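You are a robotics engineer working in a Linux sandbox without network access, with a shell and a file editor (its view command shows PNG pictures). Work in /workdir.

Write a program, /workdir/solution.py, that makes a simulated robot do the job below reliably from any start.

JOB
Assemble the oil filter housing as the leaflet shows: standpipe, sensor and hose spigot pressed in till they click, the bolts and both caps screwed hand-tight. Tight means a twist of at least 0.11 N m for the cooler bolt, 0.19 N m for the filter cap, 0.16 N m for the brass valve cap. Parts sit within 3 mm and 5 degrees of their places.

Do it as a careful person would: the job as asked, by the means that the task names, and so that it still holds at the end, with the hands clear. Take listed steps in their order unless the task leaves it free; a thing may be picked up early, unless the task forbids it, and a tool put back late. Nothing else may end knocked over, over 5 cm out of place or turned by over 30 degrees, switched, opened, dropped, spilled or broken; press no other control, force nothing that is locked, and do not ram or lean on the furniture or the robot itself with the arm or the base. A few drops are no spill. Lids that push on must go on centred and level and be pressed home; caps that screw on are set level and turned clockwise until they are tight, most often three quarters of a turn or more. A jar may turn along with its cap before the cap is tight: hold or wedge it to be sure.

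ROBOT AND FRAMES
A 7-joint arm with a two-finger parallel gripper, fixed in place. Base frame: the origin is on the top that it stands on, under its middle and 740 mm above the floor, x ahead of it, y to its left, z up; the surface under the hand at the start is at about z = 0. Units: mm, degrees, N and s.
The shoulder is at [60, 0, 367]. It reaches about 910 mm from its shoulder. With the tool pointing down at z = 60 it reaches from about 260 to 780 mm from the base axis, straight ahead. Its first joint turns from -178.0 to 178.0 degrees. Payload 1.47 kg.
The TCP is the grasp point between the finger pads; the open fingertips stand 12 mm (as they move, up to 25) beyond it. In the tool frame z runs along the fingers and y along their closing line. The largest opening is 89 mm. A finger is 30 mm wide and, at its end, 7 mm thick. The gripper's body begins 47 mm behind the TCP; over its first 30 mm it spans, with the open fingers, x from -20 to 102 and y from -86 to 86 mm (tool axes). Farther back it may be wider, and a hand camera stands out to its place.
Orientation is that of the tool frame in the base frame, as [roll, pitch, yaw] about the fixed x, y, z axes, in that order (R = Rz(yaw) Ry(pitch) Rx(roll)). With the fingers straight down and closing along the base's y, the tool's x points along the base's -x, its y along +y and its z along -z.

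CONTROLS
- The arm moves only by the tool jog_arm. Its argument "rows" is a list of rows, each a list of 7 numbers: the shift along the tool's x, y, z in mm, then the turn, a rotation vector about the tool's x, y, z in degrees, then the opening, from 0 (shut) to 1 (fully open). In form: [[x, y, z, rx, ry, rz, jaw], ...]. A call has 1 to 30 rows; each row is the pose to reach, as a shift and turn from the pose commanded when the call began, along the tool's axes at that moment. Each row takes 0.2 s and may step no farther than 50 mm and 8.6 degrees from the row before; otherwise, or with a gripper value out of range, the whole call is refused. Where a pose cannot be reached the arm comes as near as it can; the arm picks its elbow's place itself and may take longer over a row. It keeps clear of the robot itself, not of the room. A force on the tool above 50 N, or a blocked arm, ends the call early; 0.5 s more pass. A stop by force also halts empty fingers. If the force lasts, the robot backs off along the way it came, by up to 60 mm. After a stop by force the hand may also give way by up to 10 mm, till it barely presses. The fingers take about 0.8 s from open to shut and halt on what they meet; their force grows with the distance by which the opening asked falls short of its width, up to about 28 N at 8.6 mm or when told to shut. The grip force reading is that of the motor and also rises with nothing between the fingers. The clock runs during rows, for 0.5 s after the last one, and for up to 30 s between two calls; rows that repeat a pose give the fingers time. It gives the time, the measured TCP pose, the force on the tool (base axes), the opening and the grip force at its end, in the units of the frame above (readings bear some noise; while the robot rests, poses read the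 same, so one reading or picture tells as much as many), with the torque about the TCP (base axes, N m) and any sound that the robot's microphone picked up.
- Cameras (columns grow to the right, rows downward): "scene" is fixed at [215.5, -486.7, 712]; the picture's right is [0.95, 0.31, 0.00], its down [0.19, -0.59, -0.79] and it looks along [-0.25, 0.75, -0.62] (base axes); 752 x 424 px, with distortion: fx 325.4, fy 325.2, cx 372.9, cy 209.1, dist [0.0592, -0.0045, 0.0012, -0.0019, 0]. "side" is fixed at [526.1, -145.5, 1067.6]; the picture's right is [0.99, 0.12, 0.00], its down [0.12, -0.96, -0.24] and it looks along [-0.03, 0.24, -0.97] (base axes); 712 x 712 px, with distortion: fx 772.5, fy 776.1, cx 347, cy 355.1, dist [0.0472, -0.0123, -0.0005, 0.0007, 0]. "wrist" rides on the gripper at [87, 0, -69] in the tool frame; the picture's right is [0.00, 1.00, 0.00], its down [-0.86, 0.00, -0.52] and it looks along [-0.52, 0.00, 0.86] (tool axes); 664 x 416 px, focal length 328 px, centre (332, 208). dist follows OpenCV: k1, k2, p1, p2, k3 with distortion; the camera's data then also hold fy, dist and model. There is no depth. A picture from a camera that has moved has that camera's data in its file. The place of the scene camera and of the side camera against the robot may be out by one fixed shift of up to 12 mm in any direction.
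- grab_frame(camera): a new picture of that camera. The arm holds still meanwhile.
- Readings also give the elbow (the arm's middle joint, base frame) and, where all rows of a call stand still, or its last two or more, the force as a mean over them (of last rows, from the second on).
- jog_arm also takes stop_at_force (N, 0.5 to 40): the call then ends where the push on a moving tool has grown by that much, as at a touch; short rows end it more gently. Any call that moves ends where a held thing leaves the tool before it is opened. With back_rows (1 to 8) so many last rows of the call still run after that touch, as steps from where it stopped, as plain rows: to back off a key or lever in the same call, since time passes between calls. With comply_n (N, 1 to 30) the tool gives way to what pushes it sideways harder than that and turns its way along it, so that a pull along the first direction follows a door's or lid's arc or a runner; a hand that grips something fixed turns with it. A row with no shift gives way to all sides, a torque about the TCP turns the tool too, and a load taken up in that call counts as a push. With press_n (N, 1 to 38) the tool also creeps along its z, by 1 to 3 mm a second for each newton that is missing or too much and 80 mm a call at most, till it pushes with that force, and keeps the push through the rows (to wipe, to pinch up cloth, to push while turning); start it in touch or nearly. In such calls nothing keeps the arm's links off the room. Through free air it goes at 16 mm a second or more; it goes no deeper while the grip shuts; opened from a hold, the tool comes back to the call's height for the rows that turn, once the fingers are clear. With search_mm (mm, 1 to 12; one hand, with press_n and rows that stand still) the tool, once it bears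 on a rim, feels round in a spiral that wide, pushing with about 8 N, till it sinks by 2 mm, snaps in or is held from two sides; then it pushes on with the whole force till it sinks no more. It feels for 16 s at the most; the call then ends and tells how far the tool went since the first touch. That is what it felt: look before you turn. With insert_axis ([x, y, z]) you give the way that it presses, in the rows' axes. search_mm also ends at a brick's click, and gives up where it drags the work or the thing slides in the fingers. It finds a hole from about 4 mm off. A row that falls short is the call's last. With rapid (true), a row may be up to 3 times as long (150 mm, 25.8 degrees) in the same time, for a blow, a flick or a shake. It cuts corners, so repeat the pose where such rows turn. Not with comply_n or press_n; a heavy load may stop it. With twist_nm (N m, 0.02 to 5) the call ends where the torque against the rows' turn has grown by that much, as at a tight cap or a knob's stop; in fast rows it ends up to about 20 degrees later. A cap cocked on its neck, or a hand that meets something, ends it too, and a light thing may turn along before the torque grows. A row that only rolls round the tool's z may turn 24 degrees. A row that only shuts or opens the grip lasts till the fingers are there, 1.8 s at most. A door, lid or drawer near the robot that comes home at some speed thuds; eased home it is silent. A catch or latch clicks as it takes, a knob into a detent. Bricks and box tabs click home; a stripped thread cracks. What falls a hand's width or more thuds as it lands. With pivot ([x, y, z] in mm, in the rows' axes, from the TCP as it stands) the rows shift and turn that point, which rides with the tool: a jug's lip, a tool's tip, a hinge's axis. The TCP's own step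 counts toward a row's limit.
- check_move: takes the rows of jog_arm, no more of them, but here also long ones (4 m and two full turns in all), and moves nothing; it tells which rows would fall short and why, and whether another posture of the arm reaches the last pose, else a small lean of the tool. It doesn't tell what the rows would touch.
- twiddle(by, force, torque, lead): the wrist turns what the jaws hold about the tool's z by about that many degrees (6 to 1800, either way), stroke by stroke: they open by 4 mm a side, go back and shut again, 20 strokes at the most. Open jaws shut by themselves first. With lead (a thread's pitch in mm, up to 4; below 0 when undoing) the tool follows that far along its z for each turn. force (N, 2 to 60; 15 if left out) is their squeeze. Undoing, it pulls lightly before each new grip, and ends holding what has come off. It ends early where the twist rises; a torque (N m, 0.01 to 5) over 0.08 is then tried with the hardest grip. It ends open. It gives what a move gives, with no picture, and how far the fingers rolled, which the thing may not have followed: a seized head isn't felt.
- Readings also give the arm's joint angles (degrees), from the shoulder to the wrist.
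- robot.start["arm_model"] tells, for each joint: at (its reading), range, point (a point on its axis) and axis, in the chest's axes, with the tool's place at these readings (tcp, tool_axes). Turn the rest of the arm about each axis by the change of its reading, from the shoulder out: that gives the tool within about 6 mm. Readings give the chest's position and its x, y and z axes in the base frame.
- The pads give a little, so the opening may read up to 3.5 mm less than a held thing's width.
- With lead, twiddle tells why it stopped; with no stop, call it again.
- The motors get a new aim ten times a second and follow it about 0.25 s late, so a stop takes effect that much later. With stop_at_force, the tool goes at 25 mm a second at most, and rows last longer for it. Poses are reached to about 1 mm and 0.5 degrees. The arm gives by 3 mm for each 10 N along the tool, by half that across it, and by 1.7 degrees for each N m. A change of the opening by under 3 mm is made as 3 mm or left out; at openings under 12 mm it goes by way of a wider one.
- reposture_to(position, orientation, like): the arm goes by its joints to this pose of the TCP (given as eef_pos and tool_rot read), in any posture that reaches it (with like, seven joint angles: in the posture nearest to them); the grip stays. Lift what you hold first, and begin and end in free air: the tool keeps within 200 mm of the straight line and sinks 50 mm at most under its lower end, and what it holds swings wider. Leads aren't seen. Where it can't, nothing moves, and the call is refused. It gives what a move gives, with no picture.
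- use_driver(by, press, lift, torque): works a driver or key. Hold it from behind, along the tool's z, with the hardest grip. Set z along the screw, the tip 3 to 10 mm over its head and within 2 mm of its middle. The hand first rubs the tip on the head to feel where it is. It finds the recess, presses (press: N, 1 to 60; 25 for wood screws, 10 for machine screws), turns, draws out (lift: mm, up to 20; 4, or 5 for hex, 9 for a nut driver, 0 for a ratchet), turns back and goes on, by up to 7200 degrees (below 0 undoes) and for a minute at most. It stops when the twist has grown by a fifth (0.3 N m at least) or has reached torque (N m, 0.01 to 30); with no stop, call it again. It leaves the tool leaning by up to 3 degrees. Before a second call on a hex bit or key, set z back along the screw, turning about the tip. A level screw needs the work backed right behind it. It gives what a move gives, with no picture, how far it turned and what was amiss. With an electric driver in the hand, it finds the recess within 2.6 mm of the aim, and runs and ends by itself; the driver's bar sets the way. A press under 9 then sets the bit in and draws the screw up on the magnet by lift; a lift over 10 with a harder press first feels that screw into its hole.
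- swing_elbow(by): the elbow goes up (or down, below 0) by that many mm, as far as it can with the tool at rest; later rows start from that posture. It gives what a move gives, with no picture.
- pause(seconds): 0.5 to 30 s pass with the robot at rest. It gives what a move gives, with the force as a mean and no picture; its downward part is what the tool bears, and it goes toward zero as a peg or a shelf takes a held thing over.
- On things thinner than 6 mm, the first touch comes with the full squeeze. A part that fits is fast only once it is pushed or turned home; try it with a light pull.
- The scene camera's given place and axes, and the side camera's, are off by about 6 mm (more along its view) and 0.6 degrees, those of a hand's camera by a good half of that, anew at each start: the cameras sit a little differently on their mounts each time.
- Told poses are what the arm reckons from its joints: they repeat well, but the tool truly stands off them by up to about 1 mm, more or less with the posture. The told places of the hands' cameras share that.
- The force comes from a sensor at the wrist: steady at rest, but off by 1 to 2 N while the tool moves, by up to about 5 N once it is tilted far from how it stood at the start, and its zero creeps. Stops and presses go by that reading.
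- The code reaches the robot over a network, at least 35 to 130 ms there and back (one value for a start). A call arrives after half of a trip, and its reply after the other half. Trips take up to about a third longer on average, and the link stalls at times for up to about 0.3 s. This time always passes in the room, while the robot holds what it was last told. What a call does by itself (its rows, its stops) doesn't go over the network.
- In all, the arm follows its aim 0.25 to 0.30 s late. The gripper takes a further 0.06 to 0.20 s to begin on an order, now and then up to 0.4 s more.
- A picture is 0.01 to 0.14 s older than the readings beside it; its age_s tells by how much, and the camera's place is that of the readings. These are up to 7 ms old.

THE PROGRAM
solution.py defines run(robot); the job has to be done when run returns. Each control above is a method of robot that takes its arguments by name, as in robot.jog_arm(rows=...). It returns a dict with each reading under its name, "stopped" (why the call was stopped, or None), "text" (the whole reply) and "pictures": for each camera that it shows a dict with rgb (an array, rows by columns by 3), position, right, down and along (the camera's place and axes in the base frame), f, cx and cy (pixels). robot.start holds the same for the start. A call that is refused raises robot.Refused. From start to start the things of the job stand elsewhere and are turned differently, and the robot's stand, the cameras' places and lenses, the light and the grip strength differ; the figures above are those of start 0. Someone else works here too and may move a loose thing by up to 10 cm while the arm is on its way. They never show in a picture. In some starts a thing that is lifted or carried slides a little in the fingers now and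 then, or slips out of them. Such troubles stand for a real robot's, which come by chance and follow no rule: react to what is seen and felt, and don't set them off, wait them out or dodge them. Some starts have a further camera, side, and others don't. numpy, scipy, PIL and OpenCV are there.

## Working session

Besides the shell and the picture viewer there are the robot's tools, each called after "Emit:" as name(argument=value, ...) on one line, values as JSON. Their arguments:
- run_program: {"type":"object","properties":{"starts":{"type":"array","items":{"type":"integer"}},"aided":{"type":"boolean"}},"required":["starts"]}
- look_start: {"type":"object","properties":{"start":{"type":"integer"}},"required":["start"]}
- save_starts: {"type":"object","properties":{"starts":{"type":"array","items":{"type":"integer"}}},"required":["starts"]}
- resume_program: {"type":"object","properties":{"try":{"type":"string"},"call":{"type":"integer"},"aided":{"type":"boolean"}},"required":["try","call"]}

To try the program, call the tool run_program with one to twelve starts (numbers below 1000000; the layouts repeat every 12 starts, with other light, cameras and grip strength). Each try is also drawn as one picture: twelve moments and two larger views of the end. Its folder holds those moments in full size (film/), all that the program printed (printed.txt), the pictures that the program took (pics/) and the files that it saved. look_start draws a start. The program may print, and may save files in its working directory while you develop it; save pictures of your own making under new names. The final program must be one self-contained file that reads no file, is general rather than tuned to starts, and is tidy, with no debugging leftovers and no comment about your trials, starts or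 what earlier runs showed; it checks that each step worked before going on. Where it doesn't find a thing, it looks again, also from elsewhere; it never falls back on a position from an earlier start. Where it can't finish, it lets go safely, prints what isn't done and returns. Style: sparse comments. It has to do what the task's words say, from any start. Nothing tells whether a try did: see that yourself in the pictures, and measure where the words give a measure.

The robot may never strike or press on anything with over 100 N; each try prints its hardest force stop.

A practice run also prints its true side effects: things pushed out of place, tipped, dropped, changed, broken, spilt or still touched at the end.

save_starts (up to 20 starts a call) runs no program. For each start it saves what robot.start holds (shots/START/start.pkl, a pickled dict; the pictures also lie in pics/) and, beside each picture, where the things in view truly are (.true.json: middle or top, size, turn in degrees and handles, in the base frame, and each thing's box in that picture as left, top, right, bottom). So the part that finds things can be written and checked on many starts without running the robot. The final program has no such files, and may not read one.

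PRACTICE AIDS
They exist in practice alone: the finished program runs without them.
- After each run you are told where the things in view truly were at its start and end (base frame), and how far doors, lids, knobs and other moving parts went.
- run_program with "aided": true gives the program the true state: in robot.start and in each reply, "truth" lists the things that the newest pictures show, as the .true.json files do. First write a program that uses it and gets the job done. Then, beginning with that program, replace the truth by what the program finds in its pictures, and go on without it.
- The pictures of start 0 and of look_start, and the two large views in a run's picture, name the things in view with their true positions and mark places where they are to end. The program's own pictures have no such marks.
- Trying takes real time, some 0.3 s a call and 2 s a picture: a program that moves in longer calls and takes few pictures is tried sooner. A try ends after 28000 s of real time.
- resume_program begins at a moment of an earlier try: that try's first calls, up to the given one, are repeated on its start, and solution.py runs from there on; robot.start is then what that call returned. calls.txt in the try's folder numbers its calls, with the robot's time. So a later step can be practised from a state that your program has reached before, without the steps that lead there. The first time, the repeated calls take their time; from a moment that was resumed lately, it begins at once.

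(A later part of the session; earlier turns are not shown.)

Emit:
run_program(starts=[120,121,122,123,124,125,126,127,128,129,130,131], aided=false)

```text
start 120: the program ran to its end; ended at 4465 s after 2311 calls; force stops 0; side effects: none; picture: runs/034_start120/film.png
truly, at the start (base frame, mm): large orange seal middle [649.0, 110.0, 33.0], turned 8.0 degrees; small green seal middle [756.0, 125.0, 33.0], turned 8.0 degrees; small green seal middle [809.0, 133.0, 33.0], turned 8.0 degrees; large orange seal middle [703.0, 118.0, 33.0], turned 8.0 degrees; new oil cooler middle [436.0, -46.0, 24.0], turned -153.0 degrees; oil filter middle [257.0, 327.0, 36.0], turned -23.0 degrees; valve piston middle [635.0, 213.0, 35.0], turned 8.0 degrees; valve spring middle [795.0, 236.0, 31.0], turned 8.0 degrees; cooler bolt middle [603.0, 10.0, 9.0], turned 128.0 degrees; cooler bolt middle [736.0, 36.0, 9.0], turned 68.0 degrees; cooler bolt middle [417.0, 267.0, 9.0], turned -37.0 degrees; cooler bolt middle [652.0, 353.0, 9.0], turned -141.0 degrees; white standpipe middle [353.0, 300.0, 13.0], turned 8.0 degrees; filter cap middle [179.0, 198.0, 31.0], turned 58.0 degrees; brass valve cap middle [734.0, 280.0, 48.0], turned 8.0 degrees; oil pressure sensor middle [588.0, 204.0, 11.0], turned 115.0 degrees
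truly, at the end (base frame, mm): large orange seal middle [424.0, 165.0, 45.0], turned 125.0 degrees; small green seal middle [487.0, 165.0, 45.0], turned 69.0 degrees; small green seal middle [424.0, 205.0, 45.0], turned 26.0 degrees; large orange seal middle [488.0, 205.0, 45.0], turned 65.0 degrees; new oil cooler middle [455.0, 185.0, 68.0], turned 180.0 degrees; oil filter middle [257.0, 327.0, 36.0], turned -23.0 degrees; valve piston middle [635.0, 213.0, 35.0], turned 8.0 degrees; valve spring middle [795.0, 236.0, 31.0], turned 8.0 degrees; cooler bolt middle [389.0, 157.0, 51.0], turned 158.0 degrees; cooler bolt middle [521.0, 213.0, 51.0], turned -69.0 degrees; cooler bolt middle [521.0, 157.0, 51.0], turned -61.0 degrees; cooler bolt middle [389.0, 213.0, 51.0], turned 135.0 degrees; white standpipe middle [353.0, 300.0, 13.0], turned 8.0 degrees; filter cap middle [179.0, 198.0, 31.0], turned 58.0 degrees; brass valve cap middle [734.0, 280.0, 48.0], turned 8.0 degrees; oil pressure sensor middle [436.0, 117.0, 51.0], turned 97.0 degrees
spigot: the part is out of the hand's reach
spigot: the part is out of the hand's reach
spigot: no spigot was found
spigot: no spigot was found
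spigot: no spigot was found
spigot: no spigot was found
spigot: no spigot was found
spigot: no spigot was found
spigot: no spigot was found
spigot: no spigot was found
spigot: no spigot was found
spigot: no spigot was found
spigot: no spigot was found
Stopped: the spigot could not be fitted. Not done: spigot, standpipe, piston, spring, brass cap, filter, filter cap.

start 121: the program ran to its end; ended at 2590 s after 1100 calls; force stops 0; side effects: none; picture: runs/034_start121/film.png
truly, at the start (base frame, mm): large orange seal middle [262.0, -505.0, 33.0], turned -90.0 degrees; small green seal middle [262.0, -613.0, 33.0], turned -90.0 degrees; small green seal middle [263.0, -667.0, 33.0], turned -90.0 degrees; large orange seal middle [262.0, -559.0, 33.0], turned -90.0 degrees; new oil cooler middle [178.0, -10.0, 24.0], turned -92.0 degrees; oil filter middle [385.0, -47.0, 36.0], turned -147.0 degrees; valve piston middle [366.0, -504.0, 35.0], turned -90.0 degrees; valve spring middle [367.0, -666.0, 31.0], turned -90.0 degrees; cooler bolt middle [39.0, -682.0, 9.0], turned -70.0 degrees; cooler bolt middle [189.0, -669.0, 9.0], turned -54.0 degrees; cooler bolt middle [89.0, -437.0, 9.0], turned 44.0 degrees; cooler bolt middle [378.0, -397.0, 9.0], turned -79.0 degrees; white standpipe middle [128.0, -344.0, 13.0], turned -20.0 degrees; filter cap middle [558.0, -82.0, 31.0], turned 180.0 degrees; brass valve cap middle [418.0, -612.0, 48.0], turned -90.0 degrees; oil pressure sensor middle [403.0, -317.0, 11.0], turned 81.0 degrees
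truly, at the end (base frame, mm): large orange seal middle [265.0, -324.0, 45.0], turned -149.0 degrees; small green seal middle [265.0, -387.0, 45.0], turned -127.0 degrees; small green seal middle [305.0, -323.0, 45.0], turned -82.0 degrees; large orange seal middle [305.0, -387.0, 45.0], turned -149.0 degrees; new oil cooler middle [286.0, -355.0, 68.0], turned -90.0 degrees; oil filter middle [285.0, -210.0, 84.0], turned 167.0 degrees; valve piston middle [217.0, -266.0, 58.0], turned 91.0 degrees; valve spring middle [217.0, -266.0, 74.0], turned 144.0 degrees; cooler bolt middle [313.0, -289.0, 51.0], turned 9.0 degrees; cooler bolt middle [257.0, -421.0, 51.0], turned -141.0 degrees; cooler bolt middle [257.0, -289.0, 51.0], turned -139.0 degrees; cooler bolt middle [313.0, -421.0, 51.0], turned -168.0 degrees; white standpipe middle [285.0, -210.0, 76.0], turned -120.0 degrees; filter cap middle [285.0, -210.0, 104.0], turned 33.0 degrees; brass valve cap middle [217.0, -266.0, 66.0], turned 95.0 degrees; oil pressure sensor middle [217.0, -336.0, 51.0], turned -135.0 degrees
The oil filter housing is assembled.

start 122: the program ran to its end; ended at 2367 s after 996 calls; force stops 0; side effects: none; picture: runs/034_start122/film.png
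truly, at the start (base frame, mm): large orange seal middle [383.0, 203.0, 33.0], turned -180.0 degrees; small green seal middle [275.0, 203.0, 33.0], turned 180.0 degrees; small green seal middle [221.0, 203.0, 33.0], turned 180.0 degrees; large orange seal middle [329.0, 203.0, 33.0], turned -180.0 degrees; new oil cooler middle [864.0, 232.0, 24.0], turned -145.0 degrees; oil filter middle [839.0, -56.0, 36.0], turned 135.0 degrees; valve piston middle [383.0, 99.0, 35.0], turned 180.0 degrees; valve spring middle [221.0, 99.0, 31.0], turned 180.0 degrees; cooler bolt middle [401.0, 278.0, 9.0], turned 139.0 degrees; cooler bolt middle [277.0, 257.0, 9.0], turned -5.0 degrees; cooler bolt middle [514.0, 273.0, 9.0], turned 80.0 degrees; cooler bolt middle [409.0, -33.0, 9.0], turned 67.0 degrees; white standpipe middle [431.0, 109.0, 13.0], turned 153.0 degrees; filter cap middle [741.0, 2.0, 31.0], turned -9.0 degrees; brass valve cap middle [275.0, 47.0, 48.0], turned -180.0 degrees; oil pressure sensor middle [622.0, -35.0, 11.0], turned -71.0 degrees
truly, at the end (base frame, mm): large orange seal middle [513.0, 95.0, 45.0], turned -164.0 degrees; small green seal middle [513.0, 135.0, 45.0], turned 52.0 degrees; small green seal middle [577.0, 95.0, 45.0], turned 82.0 degrees; large orange seal middle [577.0, 135.0, 45.0], turned 12.0 degrees; new oil cooler middle [545.0, 115.0, 68.0], turned -180.0 degrees; oil filter middle [690.0, 115.0, 84.0], turned 150.0 degrees; valve piston middle [634.0, 183.0, 58.0], turned -179.0 degrees; valve spring middle [634.0, 183.0, 74.0], turned 149.0 degrees; cooler bolt middle [479.0, 87.0, 51.0], turned 105.0 degrees; cooler bolt middle [611.0, 143.0, 51.0], turned 134.0 degrees; cooler bolt middle [611.0, 87.0, 51.0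], turned -27.0 degrees; cooler bolt middle [479.0, 143.0, 51.0], turned 52.0 degrees; white standpipe middle [690.0, 115.0, 76.0], turned 96.0 degrees; filter cap middle [690.0, 115.0, 104.0], turned 109.0 degrees; brass valve cap middle [634.0, 183.0, 66.0], turned 169.0 degrees; oil pressure sensor middle [564.0, 183.0, 51.0], turned -131.0 degrees
spigot: the spigot slipped out of the fingers
spring: the fingers met something on the way down
The oil filter housing is assembled.

start 123: the program ran to its end; ended at 2569 s after 1125 calls; force stops 0; side effects: none; picture: runs/034_start123/film.png
truly, at the start (base frame, mm): large orange seal middle [505.0, -271.0, 33.0], turned -42.0 degrees; small green seal middle [585.0, -343.0, 33.0], turned -42.0 degrees; small green seal middle [625.0, -379.0, 33.0], turned -42.0 degrees; large orange seal middle [545.0, -307.0, 33.0], turned -42.0 degrees; new oil cooler middle [236.0, -126.0, 24.0], turned -45.0 degrees; oil filter middle [440.0, 8.0, 36.0], turned 48.0 degrees; valve piston middle [575.0, -194.0, 35.0], turned -42.0 degrees; valve spring middle [695.0, -302.0, 31.0], turned -42.0 degrees; cooler bolt middle [533.0, -437.0, 9.0], turned 108.0 degrees; cooler bolt middle [577.0, -61.0, 9.0], turned -25.0 degrees; cooler bolt middle [364.0, -323.0, 9.0], turned -131.0 degrees; cooler bolt middle [751.0, -388.0, 9.0], turned 4.0 degrees; white standpipe middle [755.0, -195.0, 13.0], turned -162.0 degrees; filter cap middle [222.0, 192.0, 31.0], turned -108.0 degrees; brass valve cap middle [690.0, -227.0, 48.0], turned -42.0 degrees; oil pressure sensor middle [512.0, -103.0, 19.0], turned 139.0 degrees
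truly, at the end (base frame, mm): large orange seal middle [489.0, -129.0, 45.0], turned -63.0 degrees; small green seal middle [462.0, -157.0, 45.0], turned -103.0 degrees; small green seal middle [444.0, -84.0, 45.0], turned 2.0 degrees; large orange seal middle [416.0, -112.0, 45.0], turned -89.0 degrees; new oil cooler middle [453.0, -120.0, 68.0], turned -45.0 degrees; oil filter middle [350.0, -17.0, 84.0], turned -147.0 degrees; valve piston middle [342.0, -106.0, 58.0], turned -42.0 degrees; valve spring middle [342.0, -105.0, 74.0], turned -79.0 degrees; cooler bolt middle [386.0, -93.0, 51.0], turned -103.0 degrees; cooler bolt middle [426.0, -54.0, 51.0], turned -104.0 degrees; cooler bolt middle [519.0, -147.0, 51.0], turned 18.0 degrees; cooler bolt middle [479.0, -187.0, 51.0], turned -140.0 degrees; white standpipe middle [350.0, -18.0, 76.0], turned -99.0 degrees; filter cap middle [350.0, -18.0, 104.0], turned -56.0 degrees; brass valve cap middle [342.0, -105.0, 66.0], turned -96.0 degrees; oil pressure sensor middle [391.0, -155.0, 51.0], turned 135.0 degrees
bolt: the fingers did not close on the part
sensor: the sensor slipped out of the fingers
The oil filter housing is assembled.

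start 124: the program ran to its end; ended at 2504 s after 1049 calls; force stops 0; side effects: none; picture: runs/034_start124/film.png
truly, at the start (base frame, mm): large orange seal middle [596.0, 159.0, 33.0], turned -6.0 degrees; small green seal middle [703.0, 147.0, 33.0], turned -6.0 degrees; small green seal middle [757.0, 141.0, 33.0], turned -6.0 degrees; large orange seal middle [650.0, 153.0, 33.0], turned -6.0 degrees; new oil cooler middle [235.0, 376.0, 24.0], turned -12.0 degrees; oil filter middle [370.0, 359.0, 36.0], turned -16.0 degrees; valve piston middle [607.0, 262.0, 35.0], turned -6.0 degrees; valve spring middle [768.0, 245.0, 31.0], turned -6.0 degrees; cooler bolt middle [480.0, 293.0, 17.0], turned 145.0 degrees; cooler bolt middle [570.0, -13.0, 9.0], turned 88.0 degrees; cooler bolt middle [659.0, 441.0, 9.0], turned -30.0 degrees; cooler bolt middle [836.0, 230.0, 9.0], turned -107.0 degrees; white standpipe middle [608.0, 59.0, 13.0], turned 91.0 degrees; filter cap middle [297.0, 93.0, 31.0], turned 30.0 degrees; brass valve cap middle [720.0, 302.0, 48.0], turned -6.0 degrees; oil pressure sensor middle [442.0, 312.0, 11.0], turned 43.0 degrees
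truly, at the end (base frame, mm): large orange seal middle [487.0, 255.0, 45.0], turned -136.0 degrees; small green seal middle [487.0, 215.0, 45.0], turned 11.0 degrees; small green seal middle [423.0, 255.0, 45.0], turned 176.0 degrees; large orange seal middle [423.0, 215.0, 45.0], turned 102.0 degrees; new oil cooler middle [455.0, 235.0, 68.0], turned 180.0 degrees; oil filter middle [310.0, 236.0, 84.0], turned -83.0 degrees; valve piston middle [366.0, 167.0, 58.0], turned 31.0 degrees; valve spring middle [366.0, 167.0, 74.0], turned 86.0 degrees; cooler bolt middle [521.0, 207.0, 51.0], turned -98.0 degrees; cooler bolt middle [389.0, 263.0, 51.0], turned -89.0 degrees; cooler bolt middle [521.0, 263.0, 51.0], turned -30.0 degrees; cooler bolt middle [389.0, 207.0, 51.0], turned -78.0 degrees; white standpipe middle [310.0, 235.0, 76.0], turned -54.0 degrees; filter cap middle [310.0, 235.0, 104.0], turned 18.0 degrees; brass valve cap middle [366.0, 167.0, 66.0], turned -90.0 degrees; oil pressure sensor middle [436.0, 167.0, 51.0], turned -69.0 degrees
The oil filter housing is assembled.

start 125: the program ran to its end; ended at 2236 s after 901 calls; force stops 0; side effects: none; picture: runs/034_start125/film.png
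truly, at the start (base frame, mm): large orange seal middle [517.0, 197.0, 33.0], turned 0.0 degrees; small green seal middle [625.0, 197.0, 33.0], turned 0.0 degrees; small green seal middle [679.0, 197.0, 33.0], turned 0.0 degrees; large orange seal middle [571.0, 197.0, 33.0], turned 0.0 degrees; new oil cooler middle [-43.0, 356.0, 24.0], turned 145.0 degrees; oil filter middle [361.0, 421.0, 36.0], turned -143.0 degrees; valve piston middle [517.0, 301.0, 35.0], turned 0.0 degrees; valve spring middle [679.0, 301.0, 31.0], turned 0.0 degrees; cooler bolt middle [512.0, 134.0, 7.0], turned 81.0 degrees; cooler bolt middle [291.0, 129.0, 9.0], turned 172.0 degrees; cooler bolt middle [473.0, 415.0, 9.0], turned 97.0 degrees; cooler bolt middle [551.0, 426.0, 9.0], turned -143.0 degrees; white standpipe middle [498.0, 88.0, 13.0], turned -171.0 degrees; filter cap middle [223.0, 378.0, 31.0], turned 144.0 degrees; brass valve cap middle [625.0, 353.0, 48.0], turned 0.0 degrees; oil pressure sensor middle [716.0, 148.0, 11.0], turned 83.0 degrees
truly, at the end (base frame, mm): large orange seal middle [387.0, 305.0, 45.0], turned -55.0 degrees; small green seal middle [323.0, 305.0, 45.0], turned -112.0 degrees; small green seal middle [387.0, 265.0, 45.0], turned -14.0 degrees; large orange seal middle [323.0, 265.0, 45.0], turned -1.0 degrees; new oil cooler middle [355.0, 285.0, 68.0], turned 0.0 degrees; oil filter middle [210.0, 285.0, 84.0], turned -158.0 degrees; valve piston middle [266.0, 217.0, 58.0], turned 135.0 degrees; valve spring middle [266.0, 217.0, 74.0], turned 6.0 degrees; cooler bolt middle [289.0, 313.0, 51.0], turned 31.0 degrees; cooler bolt middle [421.0, 313.0, 51.0], turned -36.0 degrees; cooler bolt middle [289.0, 257.0, 51.0], turned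 -80.0 degrees; cooler bolt middle [421.0, 257.0, 51.0], turned -34.0 degrees; white standpipe middle [210.0, 285.0, 76.0], turned -72.0 degrees; filter cap middle [210.0, 285.0, 104.0], turned -4.0 degrees; brass valve cap middle [266.0, 217.0, 66.0], turned -81.0 degrees; oil pressure sensor middle [336.0, 217.0, 51.0], turned -57.0 degrees
The oil filter housing is assembled.

start 126: the program ran to its end; ended at 2422 s after 1020 calls; force stops 1, the hardest at 52 N; side effects: none; picture: runs/034_start126/film.png
truly, at the start (base frame, mm): large orange seal middle [470.0, -262.0, 33.0], turned -45.0 degrees; small green seal middle [546.0, -338.0, 33.0], turned -45.0 degrees; small green seal middle [584.0, -376.0, 33.0], turned -45.0 degrees; large orange seal middle [508.0, -300.0, 33.0], turned -45.0 degrees; new oil cooler middle [167.0, -145.0, 24.0], turned -152.0 degrees; oil filter middle [247.0, 110.0, 36.0], turned 81.0 degrees; valve piston middle [543.0, -188.0, 35.0], turned -45.0 degrees; valve spring middle [658.0, -303.0, 31.0], turned -45.0 degrees; cooler bolt middle [537.0, -41.0, 9.0], turned 169.0 degrees; cooler bolt middle [345.0, -266.0, 9.0], turned 8.0 degrees; cooler bolt middle [603.0, -65.0, 9.0], turned -45.0 degrees; cooler bolt middle [571.0, -498.0, 9.0], turned 166.0 degrees; white standpipe middle [402.0, -248.0, 13.0], turned -76.0 degrees; filter cap middle [225.0, 330.0, 31.0], turned 97.0 degrees; brass valve cap middle [656.0, -228.0, 48.0], turned -45.0 degrees; oil pressure sensor middle [441.0, 53.0, 11.0], turned -59.0 degrees
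truly, at the end (base frame, mm): large orange seal middle [381.0, -76.0, 46.0], turned -150.0 degrees; small green seal middle [409.0, -49.0, 45.0], turned 79.0 degrees; small green seal middle [426.0, -122.0, 45.0], turned -165.0 degrees; large orange seal middle [454.0, -93.0, 45.0], turned 69.0 degrees; new oil cooler middle [417.0, -85.0, 68.0], turned -45.0 degrees; oil filter middle [314.0, 17.0, 84.0], turned 31.0 degrees; valve piston middle [306.0, -70.0, 58.0], turned -75.0 degrees; valve spring middle [305.0, -71.0, 74.0], turned -88.0 degrees; cooler bolt middle [444.0, -151.0, 51.0], turned -119.0 degrees; cooler bolt middle [390.0, -18.0, 51.0], turned -175.0 degrees; cooler bolt middle [484.0, -112.0, 51.0], turned -50.0 degrees; cooler bolt middle [351.0, -58.0, 51.0], turned -154.0 degrees; white standpipe middle [315.0, 18.0, 76.0], turned 119.0 degrees; filter cap middle [315.0, 18.0, 104.0], turned 138.0 degrees; brass valve cap middle [306.0, -70.0, 66.0], turned 107.0 degrees; oil pressure sensor middle [356.0, -120.0, 51.0], turned -106.0 degrees
orange seal: the fingers did not close on the part
green seal: the green seal slipped out of the fingers
The oil filter housing is assembled.

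start 127: the program ran to its end; ended at 2394 s after 991 calls; force stops 0; side effects: none; picture: runs/034_start127/film.png
truly, at the start (base frame, mm): large orange seal middle [576.0, 100.0, 33.0], turned 0.0 degrees; small green seal middle [684.0, 100.0, 33.0], turned 0.0 degrees; small green seal middle [738.0, 100.0, 33.0], turned 0.0 degrees; large orange seal middle [630.0, 100.0, 33.0], turned 0.0 degrees; new oil cooler middle [290.0, -49.0, 24.0], turned 89.0 degrees; oil filter middle [118.0, 305.0, 36.0], turned 154.0 degrees; valve piston middle [576.0, 204.0, 35.0], turned 0.0 degrees; valve spring middle [738.0, 204.0, 31.0], turned 0.0 degrees; cooler bolt middle [640.0, -69.0, 9.0], turned 106.0 degrees; cooler bolt middle [683.0, 383.0, 9.0], turned -29.0 degrees; cooler bolt middle [522.0, 135.0, 7.0], turned 14.0 degrees; cooler bolt middle [504.0, 178.0, 11.0], turned -10.0 degrees; white standpipe middle [823.0, 192.0, 13.0], turned -31.0 degrees; filter cap middle [5.0, 394.0, 31.0], turned 11.0 degrees; brass valve cap middle [684.0, 256.0, 48.0], turned 0.0 degrees; oil pressure sensor middle [469.0, 265.0, 11.0], turned 106.0 degrees
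truly, at the end (base frame, mm): large orange seal middle [438.0, 205.0, 45.0], turned 34.0 degrees; small green seal middle [437.0, 165.0, 45.0], turned 136.0 degrees; small green seal middle [374.0, 205.0, 45.0], turned -60.0 degrees; large orange seal middle [374.0, 165.0, 45.0], turned -91.0 degrees; new oil cooler middle [405.0, 185.0, 68.0], turned 0.0 degrees; oil filter middle [261.0, 185.0, 84.0], turned 101.0 degrees; valve piston middle [316.0, 117.0, 58.0], turned -7.0 degrees; valve spring middle [314.0, 117.0, 74.0], turned -91.0 degrees; cooler bolt middle [339.0, 213.0, 51.0], turned 129.0 degrees; cooler bolt middle [471.0, 213.0, 51.0], turned -43.0 degrees; cooler bolt middle [339.0, 157.0, 51.0], turned -96.0 degrees; cooler bolt middle [471.0, 157.0, 51.0], turned -17.0 degrees; white standpipe middle [260.0, 185.0, 76.0], turned -35.0 degrees; filter cap middle [260.0, 185.0, 104.0], turned -28.0 degrees; brass valve cap middle [316.0, 117.0, 66.0], turned 150.0 degrees; oil pressure sensor middle [386.0, 117.0, 51.0], turned -18.0 degrees
orange seal: the fingers did not close on the part
The oil filter housing is assembled.

start 128: the program ran to its end; ended at 2548 s after 1014 calls; force stops 0; side effects: none; picture: runs/034_start128/film.png
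truly, at the start (base frame, mm): large orange seal middle [226.0, 434.0, 33.0], turned 45.0 degrees; small green seal middle [303.0, 511.0, 33.0], turned 45.0 degrees; small green seal middle [341.0, 549.0, 33.0], turned 45.0 degrees; large orange seal middle [264.0, 472.0, 33.0], turned 45.0 degrees; new oil cooler middle [-239.0, 90.0, 24.0], turned -121.0 degrees; oil filter middle [-71.0, 443.0, 36.0], turned 72.0 degrees; valve piston middle [153.0, 508.0, 35.0], turned 45.0 degrees; valve spring middle [267.0, 622.0, 31.0], turned 45.0 degrees; cooler bolt middle [226.0, 257.0, 9.0], turned 79.0 degrees; cooler bolt middle [116.0, 647.0, 9.0], turned -91.0 degrees; cooler bolt middle [394.0, 586.0, 9.0], turned -163.0 degrees; cooler bolt middle [464.0, 577.0, 9.0], turned -113.0 degrees; white standpipe middle [302.0, 688.0, 13.0], turned -72.0 degrees; filter cap middle [-213.0, 305.0, 31.0], turned 97.0 degrees; brass valve cap middle [192.0, 621.0, 48.0], turned 45.0 degrees; oil pressure sensor middle [254.0, 301.0, 11.0], turned 106.0 degrees
truly, at the end (base frame, mm): large orange seal middle [41.0, 345.0, 45.0], turned 166.0 degrees; small green seal middle [13.0, 373.0, 45.0], turned -172.0 degrees; small green seal middle [86.0, 391.0, 45.0], turned -169.0 degrees; large orange seal middle [58.0, 419.0, 45.0], turned -30.0 degrees; new oil cooler middle [50.0, 382.0, 68.0], turned -135.0 degrees; oil filter middle [-53.0, 279.0, 84.0], turned 61.0 degrees; valve piston middle [35.0, 270.0, 58.0], turned 85.0 degrees; valve spring middle [35.0, 269.0, 74.0], turned 96.0 degrees; cooler bolt middle [76.0, 448.0, 51.0], turned -19.0 degrees; cooler bolt middle [-17.0, 355.0, 51.0], turned 139.0 degrees; cooler bolt middle [23.0, 315.0, 51.0], turned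 -21.0 degrees; cooler bolt middle [116.0, 409.0, 51.0], turned -27.0 degrees; white standpipe middle [-53.0, 279.0, 76.0], turned 65.0 degrees; filter cap middle [-53.0, 279.0, 104.0], turned 88.0 degrees; brass valve cap middle [35.0, 271.0, 66.0], turned -29.0 degrees; oil pressure sensor middle [84.0, 320.0, 51.0], turned 128.0 degrees
orange seal: the fingers did not close on the part
bolt: there is no way to the seat with this grip
The oil filter housing is assembled.

start 129: the program ran to its end; ended at 2657 s after 1077 calls; force stops 0; side effects: none; picture: runs/034_start129/film.png
truly, at the start (base frame, mm): large orange seal middle [567.0, 197.0, 33.0], turned 0.0 degrees; small green seal middle [675.0, 197.0, 33.0], turned 0.0 degrees; small green seal middle [729.0, 197.0, 33.0], turned 0.0 degrees; large orange seal middle [621.0, 197.0, 33.0], turned 0.0 degrees; new oil cooler middle [63.0, 274.0, 24.0], turned 24.0 degrees; oil filter middle [352.0, 101.0, 36.0], turned -106.0 degrees; valve piston middle [567.0, 301.0, 35.0], turned 0.0 degrees; valve spring middle [729.0, 301.0, 31.0], turned 0.0 degrees; cooler bolt middle [341.0, 173.0, 9.0], turned -90.0 degrees; cooler bolt middle [607.0, 546.0, 9.0], turned 51.0 degrees; cooler bolt middle [718.0, 137.0, 9.0], turned 24.0 degrees; cooler bolt middle [381.0, 412.0, 9.0], turned 47.0 degrees; white standpipe middle [521.0, 262.0, 13.0], turned 179.0 degrees; filter cap middle [255.0, 376.0, 31.0], turned -93.0 degrees; brass valve cap middle [675.0, 353.0, 48.0], turned 0.0 degrees; oil pressure sensor middle [810.0, 261.0, 11.0], turned 133.0 degrees
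truly, at the end (base frame, mm): large orange seal middle [373.0, 265.0, 45.0], turned -56.0 degrees; small green seal middle [437.0, 265.0, 45.0], turned 51.0 degrees; small green seal middle [373.0, 305.0, 45.0], turned -7.0 degrees; large orange seal middle [437.0, 305.0, 45.0], turned 38.0 degrees; new oil cooler middle [405.0, 285.0, 68.0], turned 180.0 degrees; oil filter middle [260.0, 285.0, 84.0], turned 134.0 degrees; valve piston middle [316.0, 217.0, 58.0], turned 22.0 degrees; valve spring middle [317.0, 217.0, 74.0], turned -137.0 degrees; cooler bolt middle [471.0, 313.0, 51.0], turned -114.0 degrees; cooler bolt middle [471.0, 257.0, 51.0], turned -41.0 degrees; cooler bolt middle [339.0, 313.0, 51.0], turned -60.0 degrees; cooler bolt middle [339.0, 257.0, 51.0], turned -158.0 degrees; white standpipe middle [260.0, 285.0, 76.0], turned -60.0 degrees; filter cap middle [260.0, 285.0, 104.0], turned -5.0 degrees; brass valve cap middle [316.0, 217.0, 66.0], turned 91.0 degrees; oil pressure sensor middle [386.0, 217.0, 51.0], turned -31.0 degrees
orange seal: the part is not seen where it was
bolt: the fingers met something on the way down
bolt: the fingers met something on the way down
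filter cap: the part did not screw down
The oil filter housing is assembled.

start 130: the program ran to its end; ended at 2478 s after 1016 calls; force stops 0; side effects: none; picture: runs/034_start130/film.png
truly, at the start (base frame, mm): large orange seal middle [417.0, 197.0, 33.0], turned 0.0 degrees; small green seal middle [525.0, 197.0, 33.0], turned 0.0 degrees; small green seal middle [579.0, 197.0, 33.0], turned 0.0 degrees; large orange seal middle [471.0, 197.0, 33.0], turned 0.0 degrees; new oil cooler middle [14.0, 393.0, 24.0], turned 3.0 degrees; oil filter middle [226.0, 415.0, 36.0], turned -45.0 degrees; valve piston middle [417.0, 301.0, 35.0], turned 0.0 degrees; valve spring middle [579.0, 301.0, 31.0], turned 0.0 degrees; cooler bolt middle [216.0, 366.0, 9.0], turned -84.0 degrees; cooler bolt middle [564.0, 110.0, 9.0], turned -155.0 degrees; cooler bolt middle [529.0, 440.0, 9.0], turned 31.0 degrees; cooler bolt middle [655.0, 324.0, 9.0], turned 123.0 degrees; white standpipe middle [359.0, 365.0, 13.0], turned 54.0 degrees; filter cap middle [-160.0, 391.0, 31.0], turned -33.0 degrees; brass valve cap middle [525.0, 353.0, 48.0], turned 0.0 degrees; oil pressure sensor middle [666.0, 241.0, 11.0], turned 177.0 degrees
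truly, at the end (base frame, mm): large orange seal middle [223.0, 265.0, 45.0], turned 115.0 degrees; small green seal middle [224.0, 305.0, 45.0], turned -23.0 degrees; small green seal middle [287.0, 265.0, 45.0], turned 113.0 degrees; large orange seal middle [288.0, 305.0, 45.0], turned 0.0 degrees; new oil cooler middle [256.0, 285.0, 68.0], turned 0.0 degrees; oil filter middle [111.0, 285.0, 84.0], turned -15.0 degrees; valve piston middle [166.0, 217.0, 58.0], turned -8.0 degrees; valve spring middle [166.0, 217.0, 74.0], turned 96.0 degrees; cooler bolt middle [321.0, 257.0, 51.0], turned 90.0 degrees; cooler bolt middle [189.0, 313.0, 51.0], turned 160.0 degrees; cooler bolt middle [189.0, 257.0, 51.0], turned -58.0 degrees; cooler bolt middle [321.0, 313.0, 51.0], turned -32.0 degrees; white standpipe middle [110.0, 285.0, 76.0], turned 54.0 degrees; filter cap middle [110.0, 285.0, 104.0], turned 33.0 degrees; brass valve cap middle [166.0, 217.0, 66.0], turned 50.0 degrees; oil pressure sensor middle [236.0, 217.0, 51.0], turned -30.0 degrees
orange seal: the fingers did not close on the part
The oil filter housing is assembled.

start 131: the program ran to its end; ended at 9324 s after 4758 calls; force stops 1, the hardest at 50 N; side effects: none; picture: runs/034_start131/film.png
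truly, at the start (base frame, mm): large orange seal middle [628.0, 79.0, 33.0], turned 0.0 degrees; small green seal middle [736.0, 79.0, 33.0], turned 0.0 degrees; small green seal middle [790.0, 78.0, 33.0], turned 0.0 degrees; large orange seal middle [682.0, 79.0, 33.0], turned 0.0 degrees; new oil cooler middle [209.0, 113.0, 24.0], turned 27.0 degrees; oil filter middle [248.0, 257.0, 36.0], turned 21.0 degrees; valve piston middle [628.0, 183.0, 35.0], turned 0.0 degrees; valve spring middle [790.0, 182.0, 31.0], turned 0.0 degrees; cooler bolt middle [369.0, 186.0, 17.0], turned 171.0 degrees; cooler bolt middle [865.0, 129.0, 9.0], turned -120.0 degrees; cooler bolt middle [475.0, 315.0, 9.0], turned -101.0 degrees; cooler bolt middle [751.0, 358.0, 9.0], turned -112.0 degrees; white standpipe middle [747.0, -17.0, 13.0], turned 70.0 degrees; filter cap middle [52.0, 308.0, 31.0], turned 25.0 degrees; brass valve cap middle [736.0, 235.0, 48.0], turned 0.0 degrees; oil pressure sensor middle [761.0, 27.0, 11.0], turned -55.0 degrees
truly, at the end (base frame, mm): large orange seal middle [474.0, 215.0, 45.0], turned 29.0 degrees; small green seal middle [538.0, 215.0, 45.0], turned 150.0 degrees; small green seal middle [473.0, 255.0, 45.0], turned 30.0 degrees; large orange seal middle [538.0, 255.0, 45.0], turned 143.0 degrees; new oil cooler middle [505.0, 234.0, 68.0], turned 0.0 degrees; oil filter middle [248.0, 257.0, 36.0], turned 21.0 degrees; valve piston middle [628.0, 183.0, 35.0], turned 0.0 degrees; valve spring middle [790.0, 182.0, 31.0], turned 0.0 degrees; cooler bolt middle [571.0, 207.0, 51.0], turned -43.0 degrees; cooler bolt middle [439.0, 263.0, 51.0], turned -111.0 degrees; cooler bolt middle [571.0, 263.0, 51.0], turned -43.0 degrees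; white standpipe middle [416.0, -1.0, 13.0], turned 150.0 degrees; filter cap middle [52.0, 308.0, 31.0], turned 25.0 degrees; brass valve cap middle [736.0, 235.0, 48.0], turned 0.0 degrees; oil pressure sensor middle [743.0, 16.0, 11.0], turned -162.0 degrees; hose spigot middle [559.0, 38.0, 12.0], turned -97.0 degrees
bolt: no bolt was found
bolt: no bolt was found
bolt: no bolt was found
bolt: no bolt was found
bolt: the part is not seen where it was
bolt: no bolt was found
bolt: no bolt was found
bolt: no bolt was found
bolt: the fingers did not close on the part
bolt: the fingers did not close on the part
bolt: no bolt was found
bolt: no bolt was found
bolt: no bolt was found
bolt: the fingers did not close on the part
bolt: the part is not seen where it was
bolt: the fingers did not close on the part
bolt: no bolt was found
bolt: the part is not seen where it was
bolt: the fingers did not close on the part
Stopped: the bolt could not be fitted. Not done: bolt, sensor, spigot, standpipe, piston, spring, brass cap, filter, filter cap.
```

```bash
cd /workdir && md5sum solution.py && ls runs/034_start120 runs/034_start131 && ls runs/034_start120/pics | wc -l && ls runs/034_start131/pics | wc -l && head -5 runs/034_start120/calls.txt | cut -c1-250; ls runs/034_start120/film
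```

```text
482985dff54c481e33a283515f2a6ca1  solution.py
runs/034_start120:
calls.txt
film
film.png
pics
printed.txt
solution.py

runs/034_start131:
calls.txt
film
film.png
pics
printed.txt
solution.py
1312
3214
1 2.0 s reposture_to
2 4.3 s reposture_to
3 4.4 s grab_frame
4 6.8 s reposture_to
5 6.9 s grab_frame
00_0s.png
01_99s.png
02_199s.png
03_379s.png
04_804s.png
05_1150s.png
06_1432s.png
07_1956s.png
08_2668s.png
09_3282s.png
10_3832s.png
11_4465s.png
```

View /workdir/runs/034_start120/film.png

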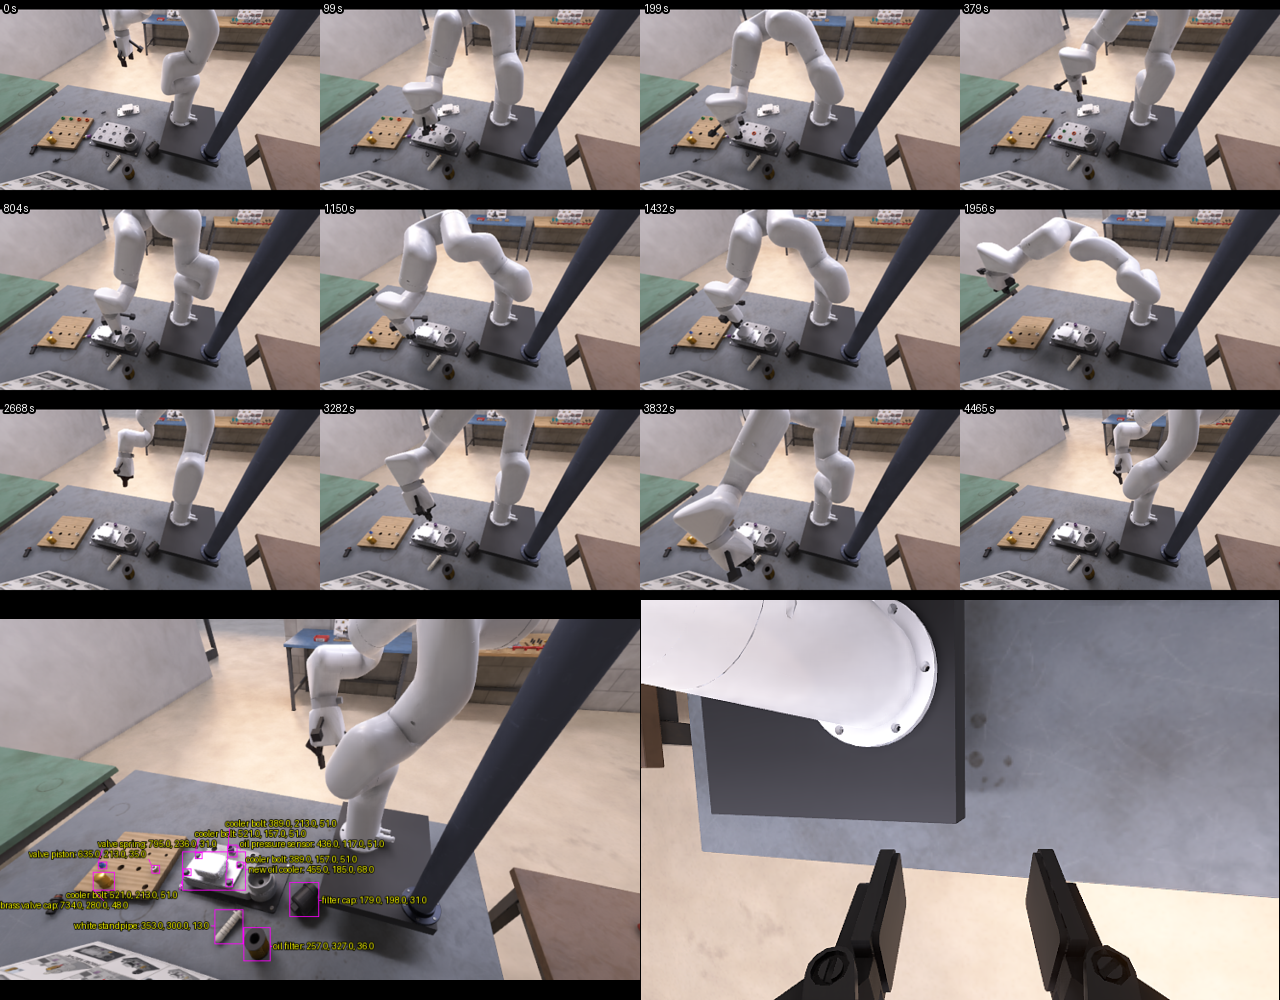

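View /workdir/runs/034_start131/film.png

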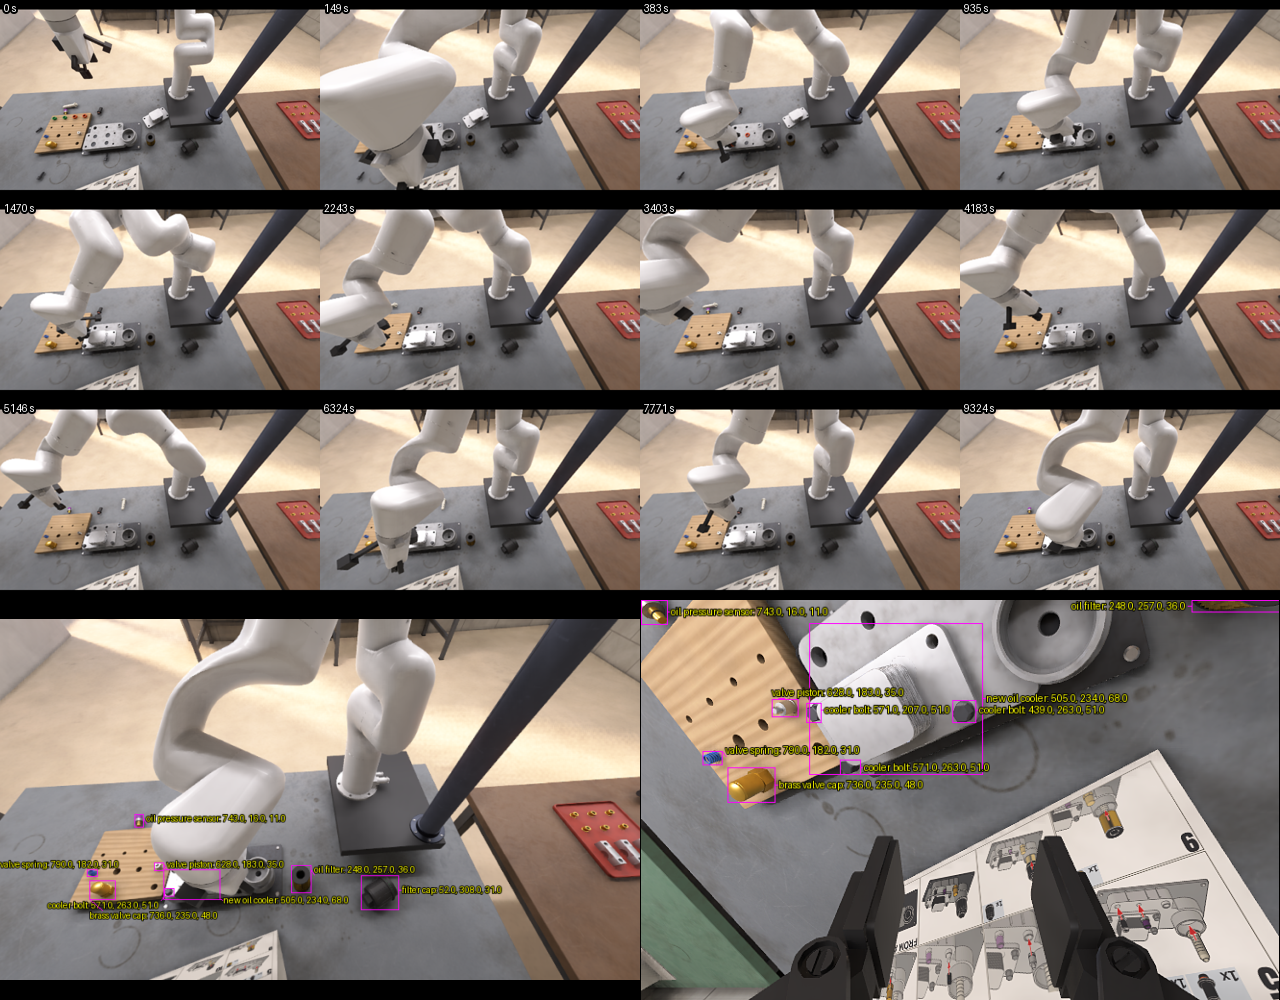

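```bash
cd /workdir && for s in 120 121 122 123 124 125 126 127 128 129 130 131; do d=runs/034_start$s; echo $s first $(ls -t --time-style=+%T -l $d/pics | tail -1 | awk '{print $6}') end $(stat -c %y $d/film.png | cut -c12-19) pics $(ls $d/pics | grep -c png); done; ls runs/034_start131/pics | head -4; ls runs/034_start131/film; cat runs/034_start131/pics/$(ls runs/034_start131/pics | grep json | head -1) | head -c 900; echo; cat dev.py | head -60
```

```text
120 first 00:00:00 end 00:00:00 pics 656
121 first 00:00:00 end 00:00:00 pics 94
122 first 00:00:00 end 00:00:00 pics 74
123 first 00:00:00 end 00:00:00 pics 107
124 first 00:00:00 end 00:00:00 pics 91
125 first 00:00:00 end 00:00:00 pics 62
126 first 00:00:00 end 00:00:00 pics 85
127 first 00:00:00 end 00:00:00 pics 82
128 first 00:00:00 end 00:00:00 pics 74
129 first 00:00:00 end 00:00:00 pics 99
130 first 00:00:00 end 00:00:00 pics 72
131 first 00:00:00 end 00:00:00 pics 1607
000_scene.json
000_scene.png
000_side.json
000_side.png
00_0s.png
01_149s.png
02_383s.png
03_935s.png
04_1470s.png
05_2243s.png
06_3403s.png
07_4183s.png
08_5146s.png
09_6324s.png
10_7771s.png
11_9324s.png
{"position": [219.1, 489.7, 708.6], "right": [-0.996, 0.0897, 0.0], "down": [0.0729, 0.8093, -0.5828], "along": [-0.0523, -0.5805, -0.8126], "f": 294.4, "cx": 372.9, "cy": 209.1, "fy": 294.2, "dist": [0.0592, -0.0045, 0.0012, -0.0019, 0], "model": "radial", "age_s": 0.12}
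import glob,pickle,time,os,json,sys
for _f in sorted(glob.glob('/workdir/src/[a-x]*.py')): exec(compile(open(_f).read(),_f,'exec'))
from util import mosaic,gam,truth,load,rackpose
np.set_printoptions(precision=2,suppress=True,linewidth=170)
def say(*a): print(*a)
def rundir(r): return glob.glob(f'/workdir/runs/{int(r):03d}_*')[0] if str(r).isdigit() else r
def views_of(r):
    out=[]
    with open(rundir(r)+'/views.pkl','rb') as f:
        while True:
            try: d=pickle.load(f)
            except EOFError: break
            d['picture']['rgb']=cv2.imdecode(d['picture']['rgb'],1); out.append(d)
    return out
def mkview(d,mount=None):
    a=Arm.__new__(Arm); a.mount=d['mount'] if mount is None else mount; a.p,a.R,a.gap=d['p'],d['R'],d['gap']
    v=a.make_view(d['picture'],d['camera']); v.d=d; return v
def mkworld(d):
    w=World(); w.housing,w.rack,w.leaflet=[p and Place(*p) for p in d['places']]
    for k,p,R,f in d['parts']:
        w.parts.append(Part(k,p,R)); w.parts[-1].fitted=f
    return w
def crop(view,centre,size=120,scale=3,marks=(),g=.75):
    c=view.project(centre); M=np.array([[scale,0,scale*(size/2-c[0])],[0,scale,scale*(size/2-c[1])]])
    im=gam(cv2.warpAffine(view.rgb[:,:,::-1].copy(),M,(int(size*scale),)*2,flags=cv2.INTER_CUBIC),g)
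    for px,col in marks:
        for u in px@M[:,:2].T+M[:,2]: cv2.circle(im,(int(u[0]*8),int(u[1]*8)),6,col,-1,cv2.LINE_AA,3)
    return im
SURVEY={int(r.split('start')[1]):r for r in sorted(glob.glob('/workdir/runs/009_*')+glob.glob('/workdir/runs/010_*'))}
def grid_of(ims,n):
    ims=list(ims)+[np.zeros_like(ims[0])]*(-len(ims)%n)
    return np.vstack([np.hstack(ims[i:i+n]) for i in range(0,len(ims),n)])
def label(im,t):
    cv2.putText(im,str(t),(3,14),0,.45,(0,255,255),1,cv2.LINE_AA); return im
def off_truth(*a): return ''
def some_views(r,lo,hi):
    out=[]
    with open(r+'/views.pkl','rb') as f:
        while True:
            try: d=pickle.load(f)
            except EOFError: break
            if d['call']>hi: break
            if d['call']>=lo: d['picture']['rgb']=cv2.imdecode(d['picture']['rgb'],1); out.append(d)
    return out
## Session 6
Bolt grips need a fine grid (0.5). Full run costs ~120 s CPU.
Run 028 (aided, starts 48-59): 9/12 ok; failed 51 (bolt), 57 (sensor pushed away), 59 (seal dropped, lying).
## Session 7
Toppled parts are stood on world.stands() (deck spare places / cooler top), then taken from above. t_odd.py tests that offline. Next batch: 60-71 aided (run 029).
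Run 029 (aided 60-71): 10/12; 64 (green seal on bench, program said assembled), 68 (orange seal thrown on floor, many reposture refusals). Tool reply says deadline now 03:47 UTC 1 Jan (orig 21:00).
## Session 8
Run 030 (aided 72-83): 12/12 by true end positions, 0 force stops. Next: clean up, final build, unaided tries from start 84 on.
```

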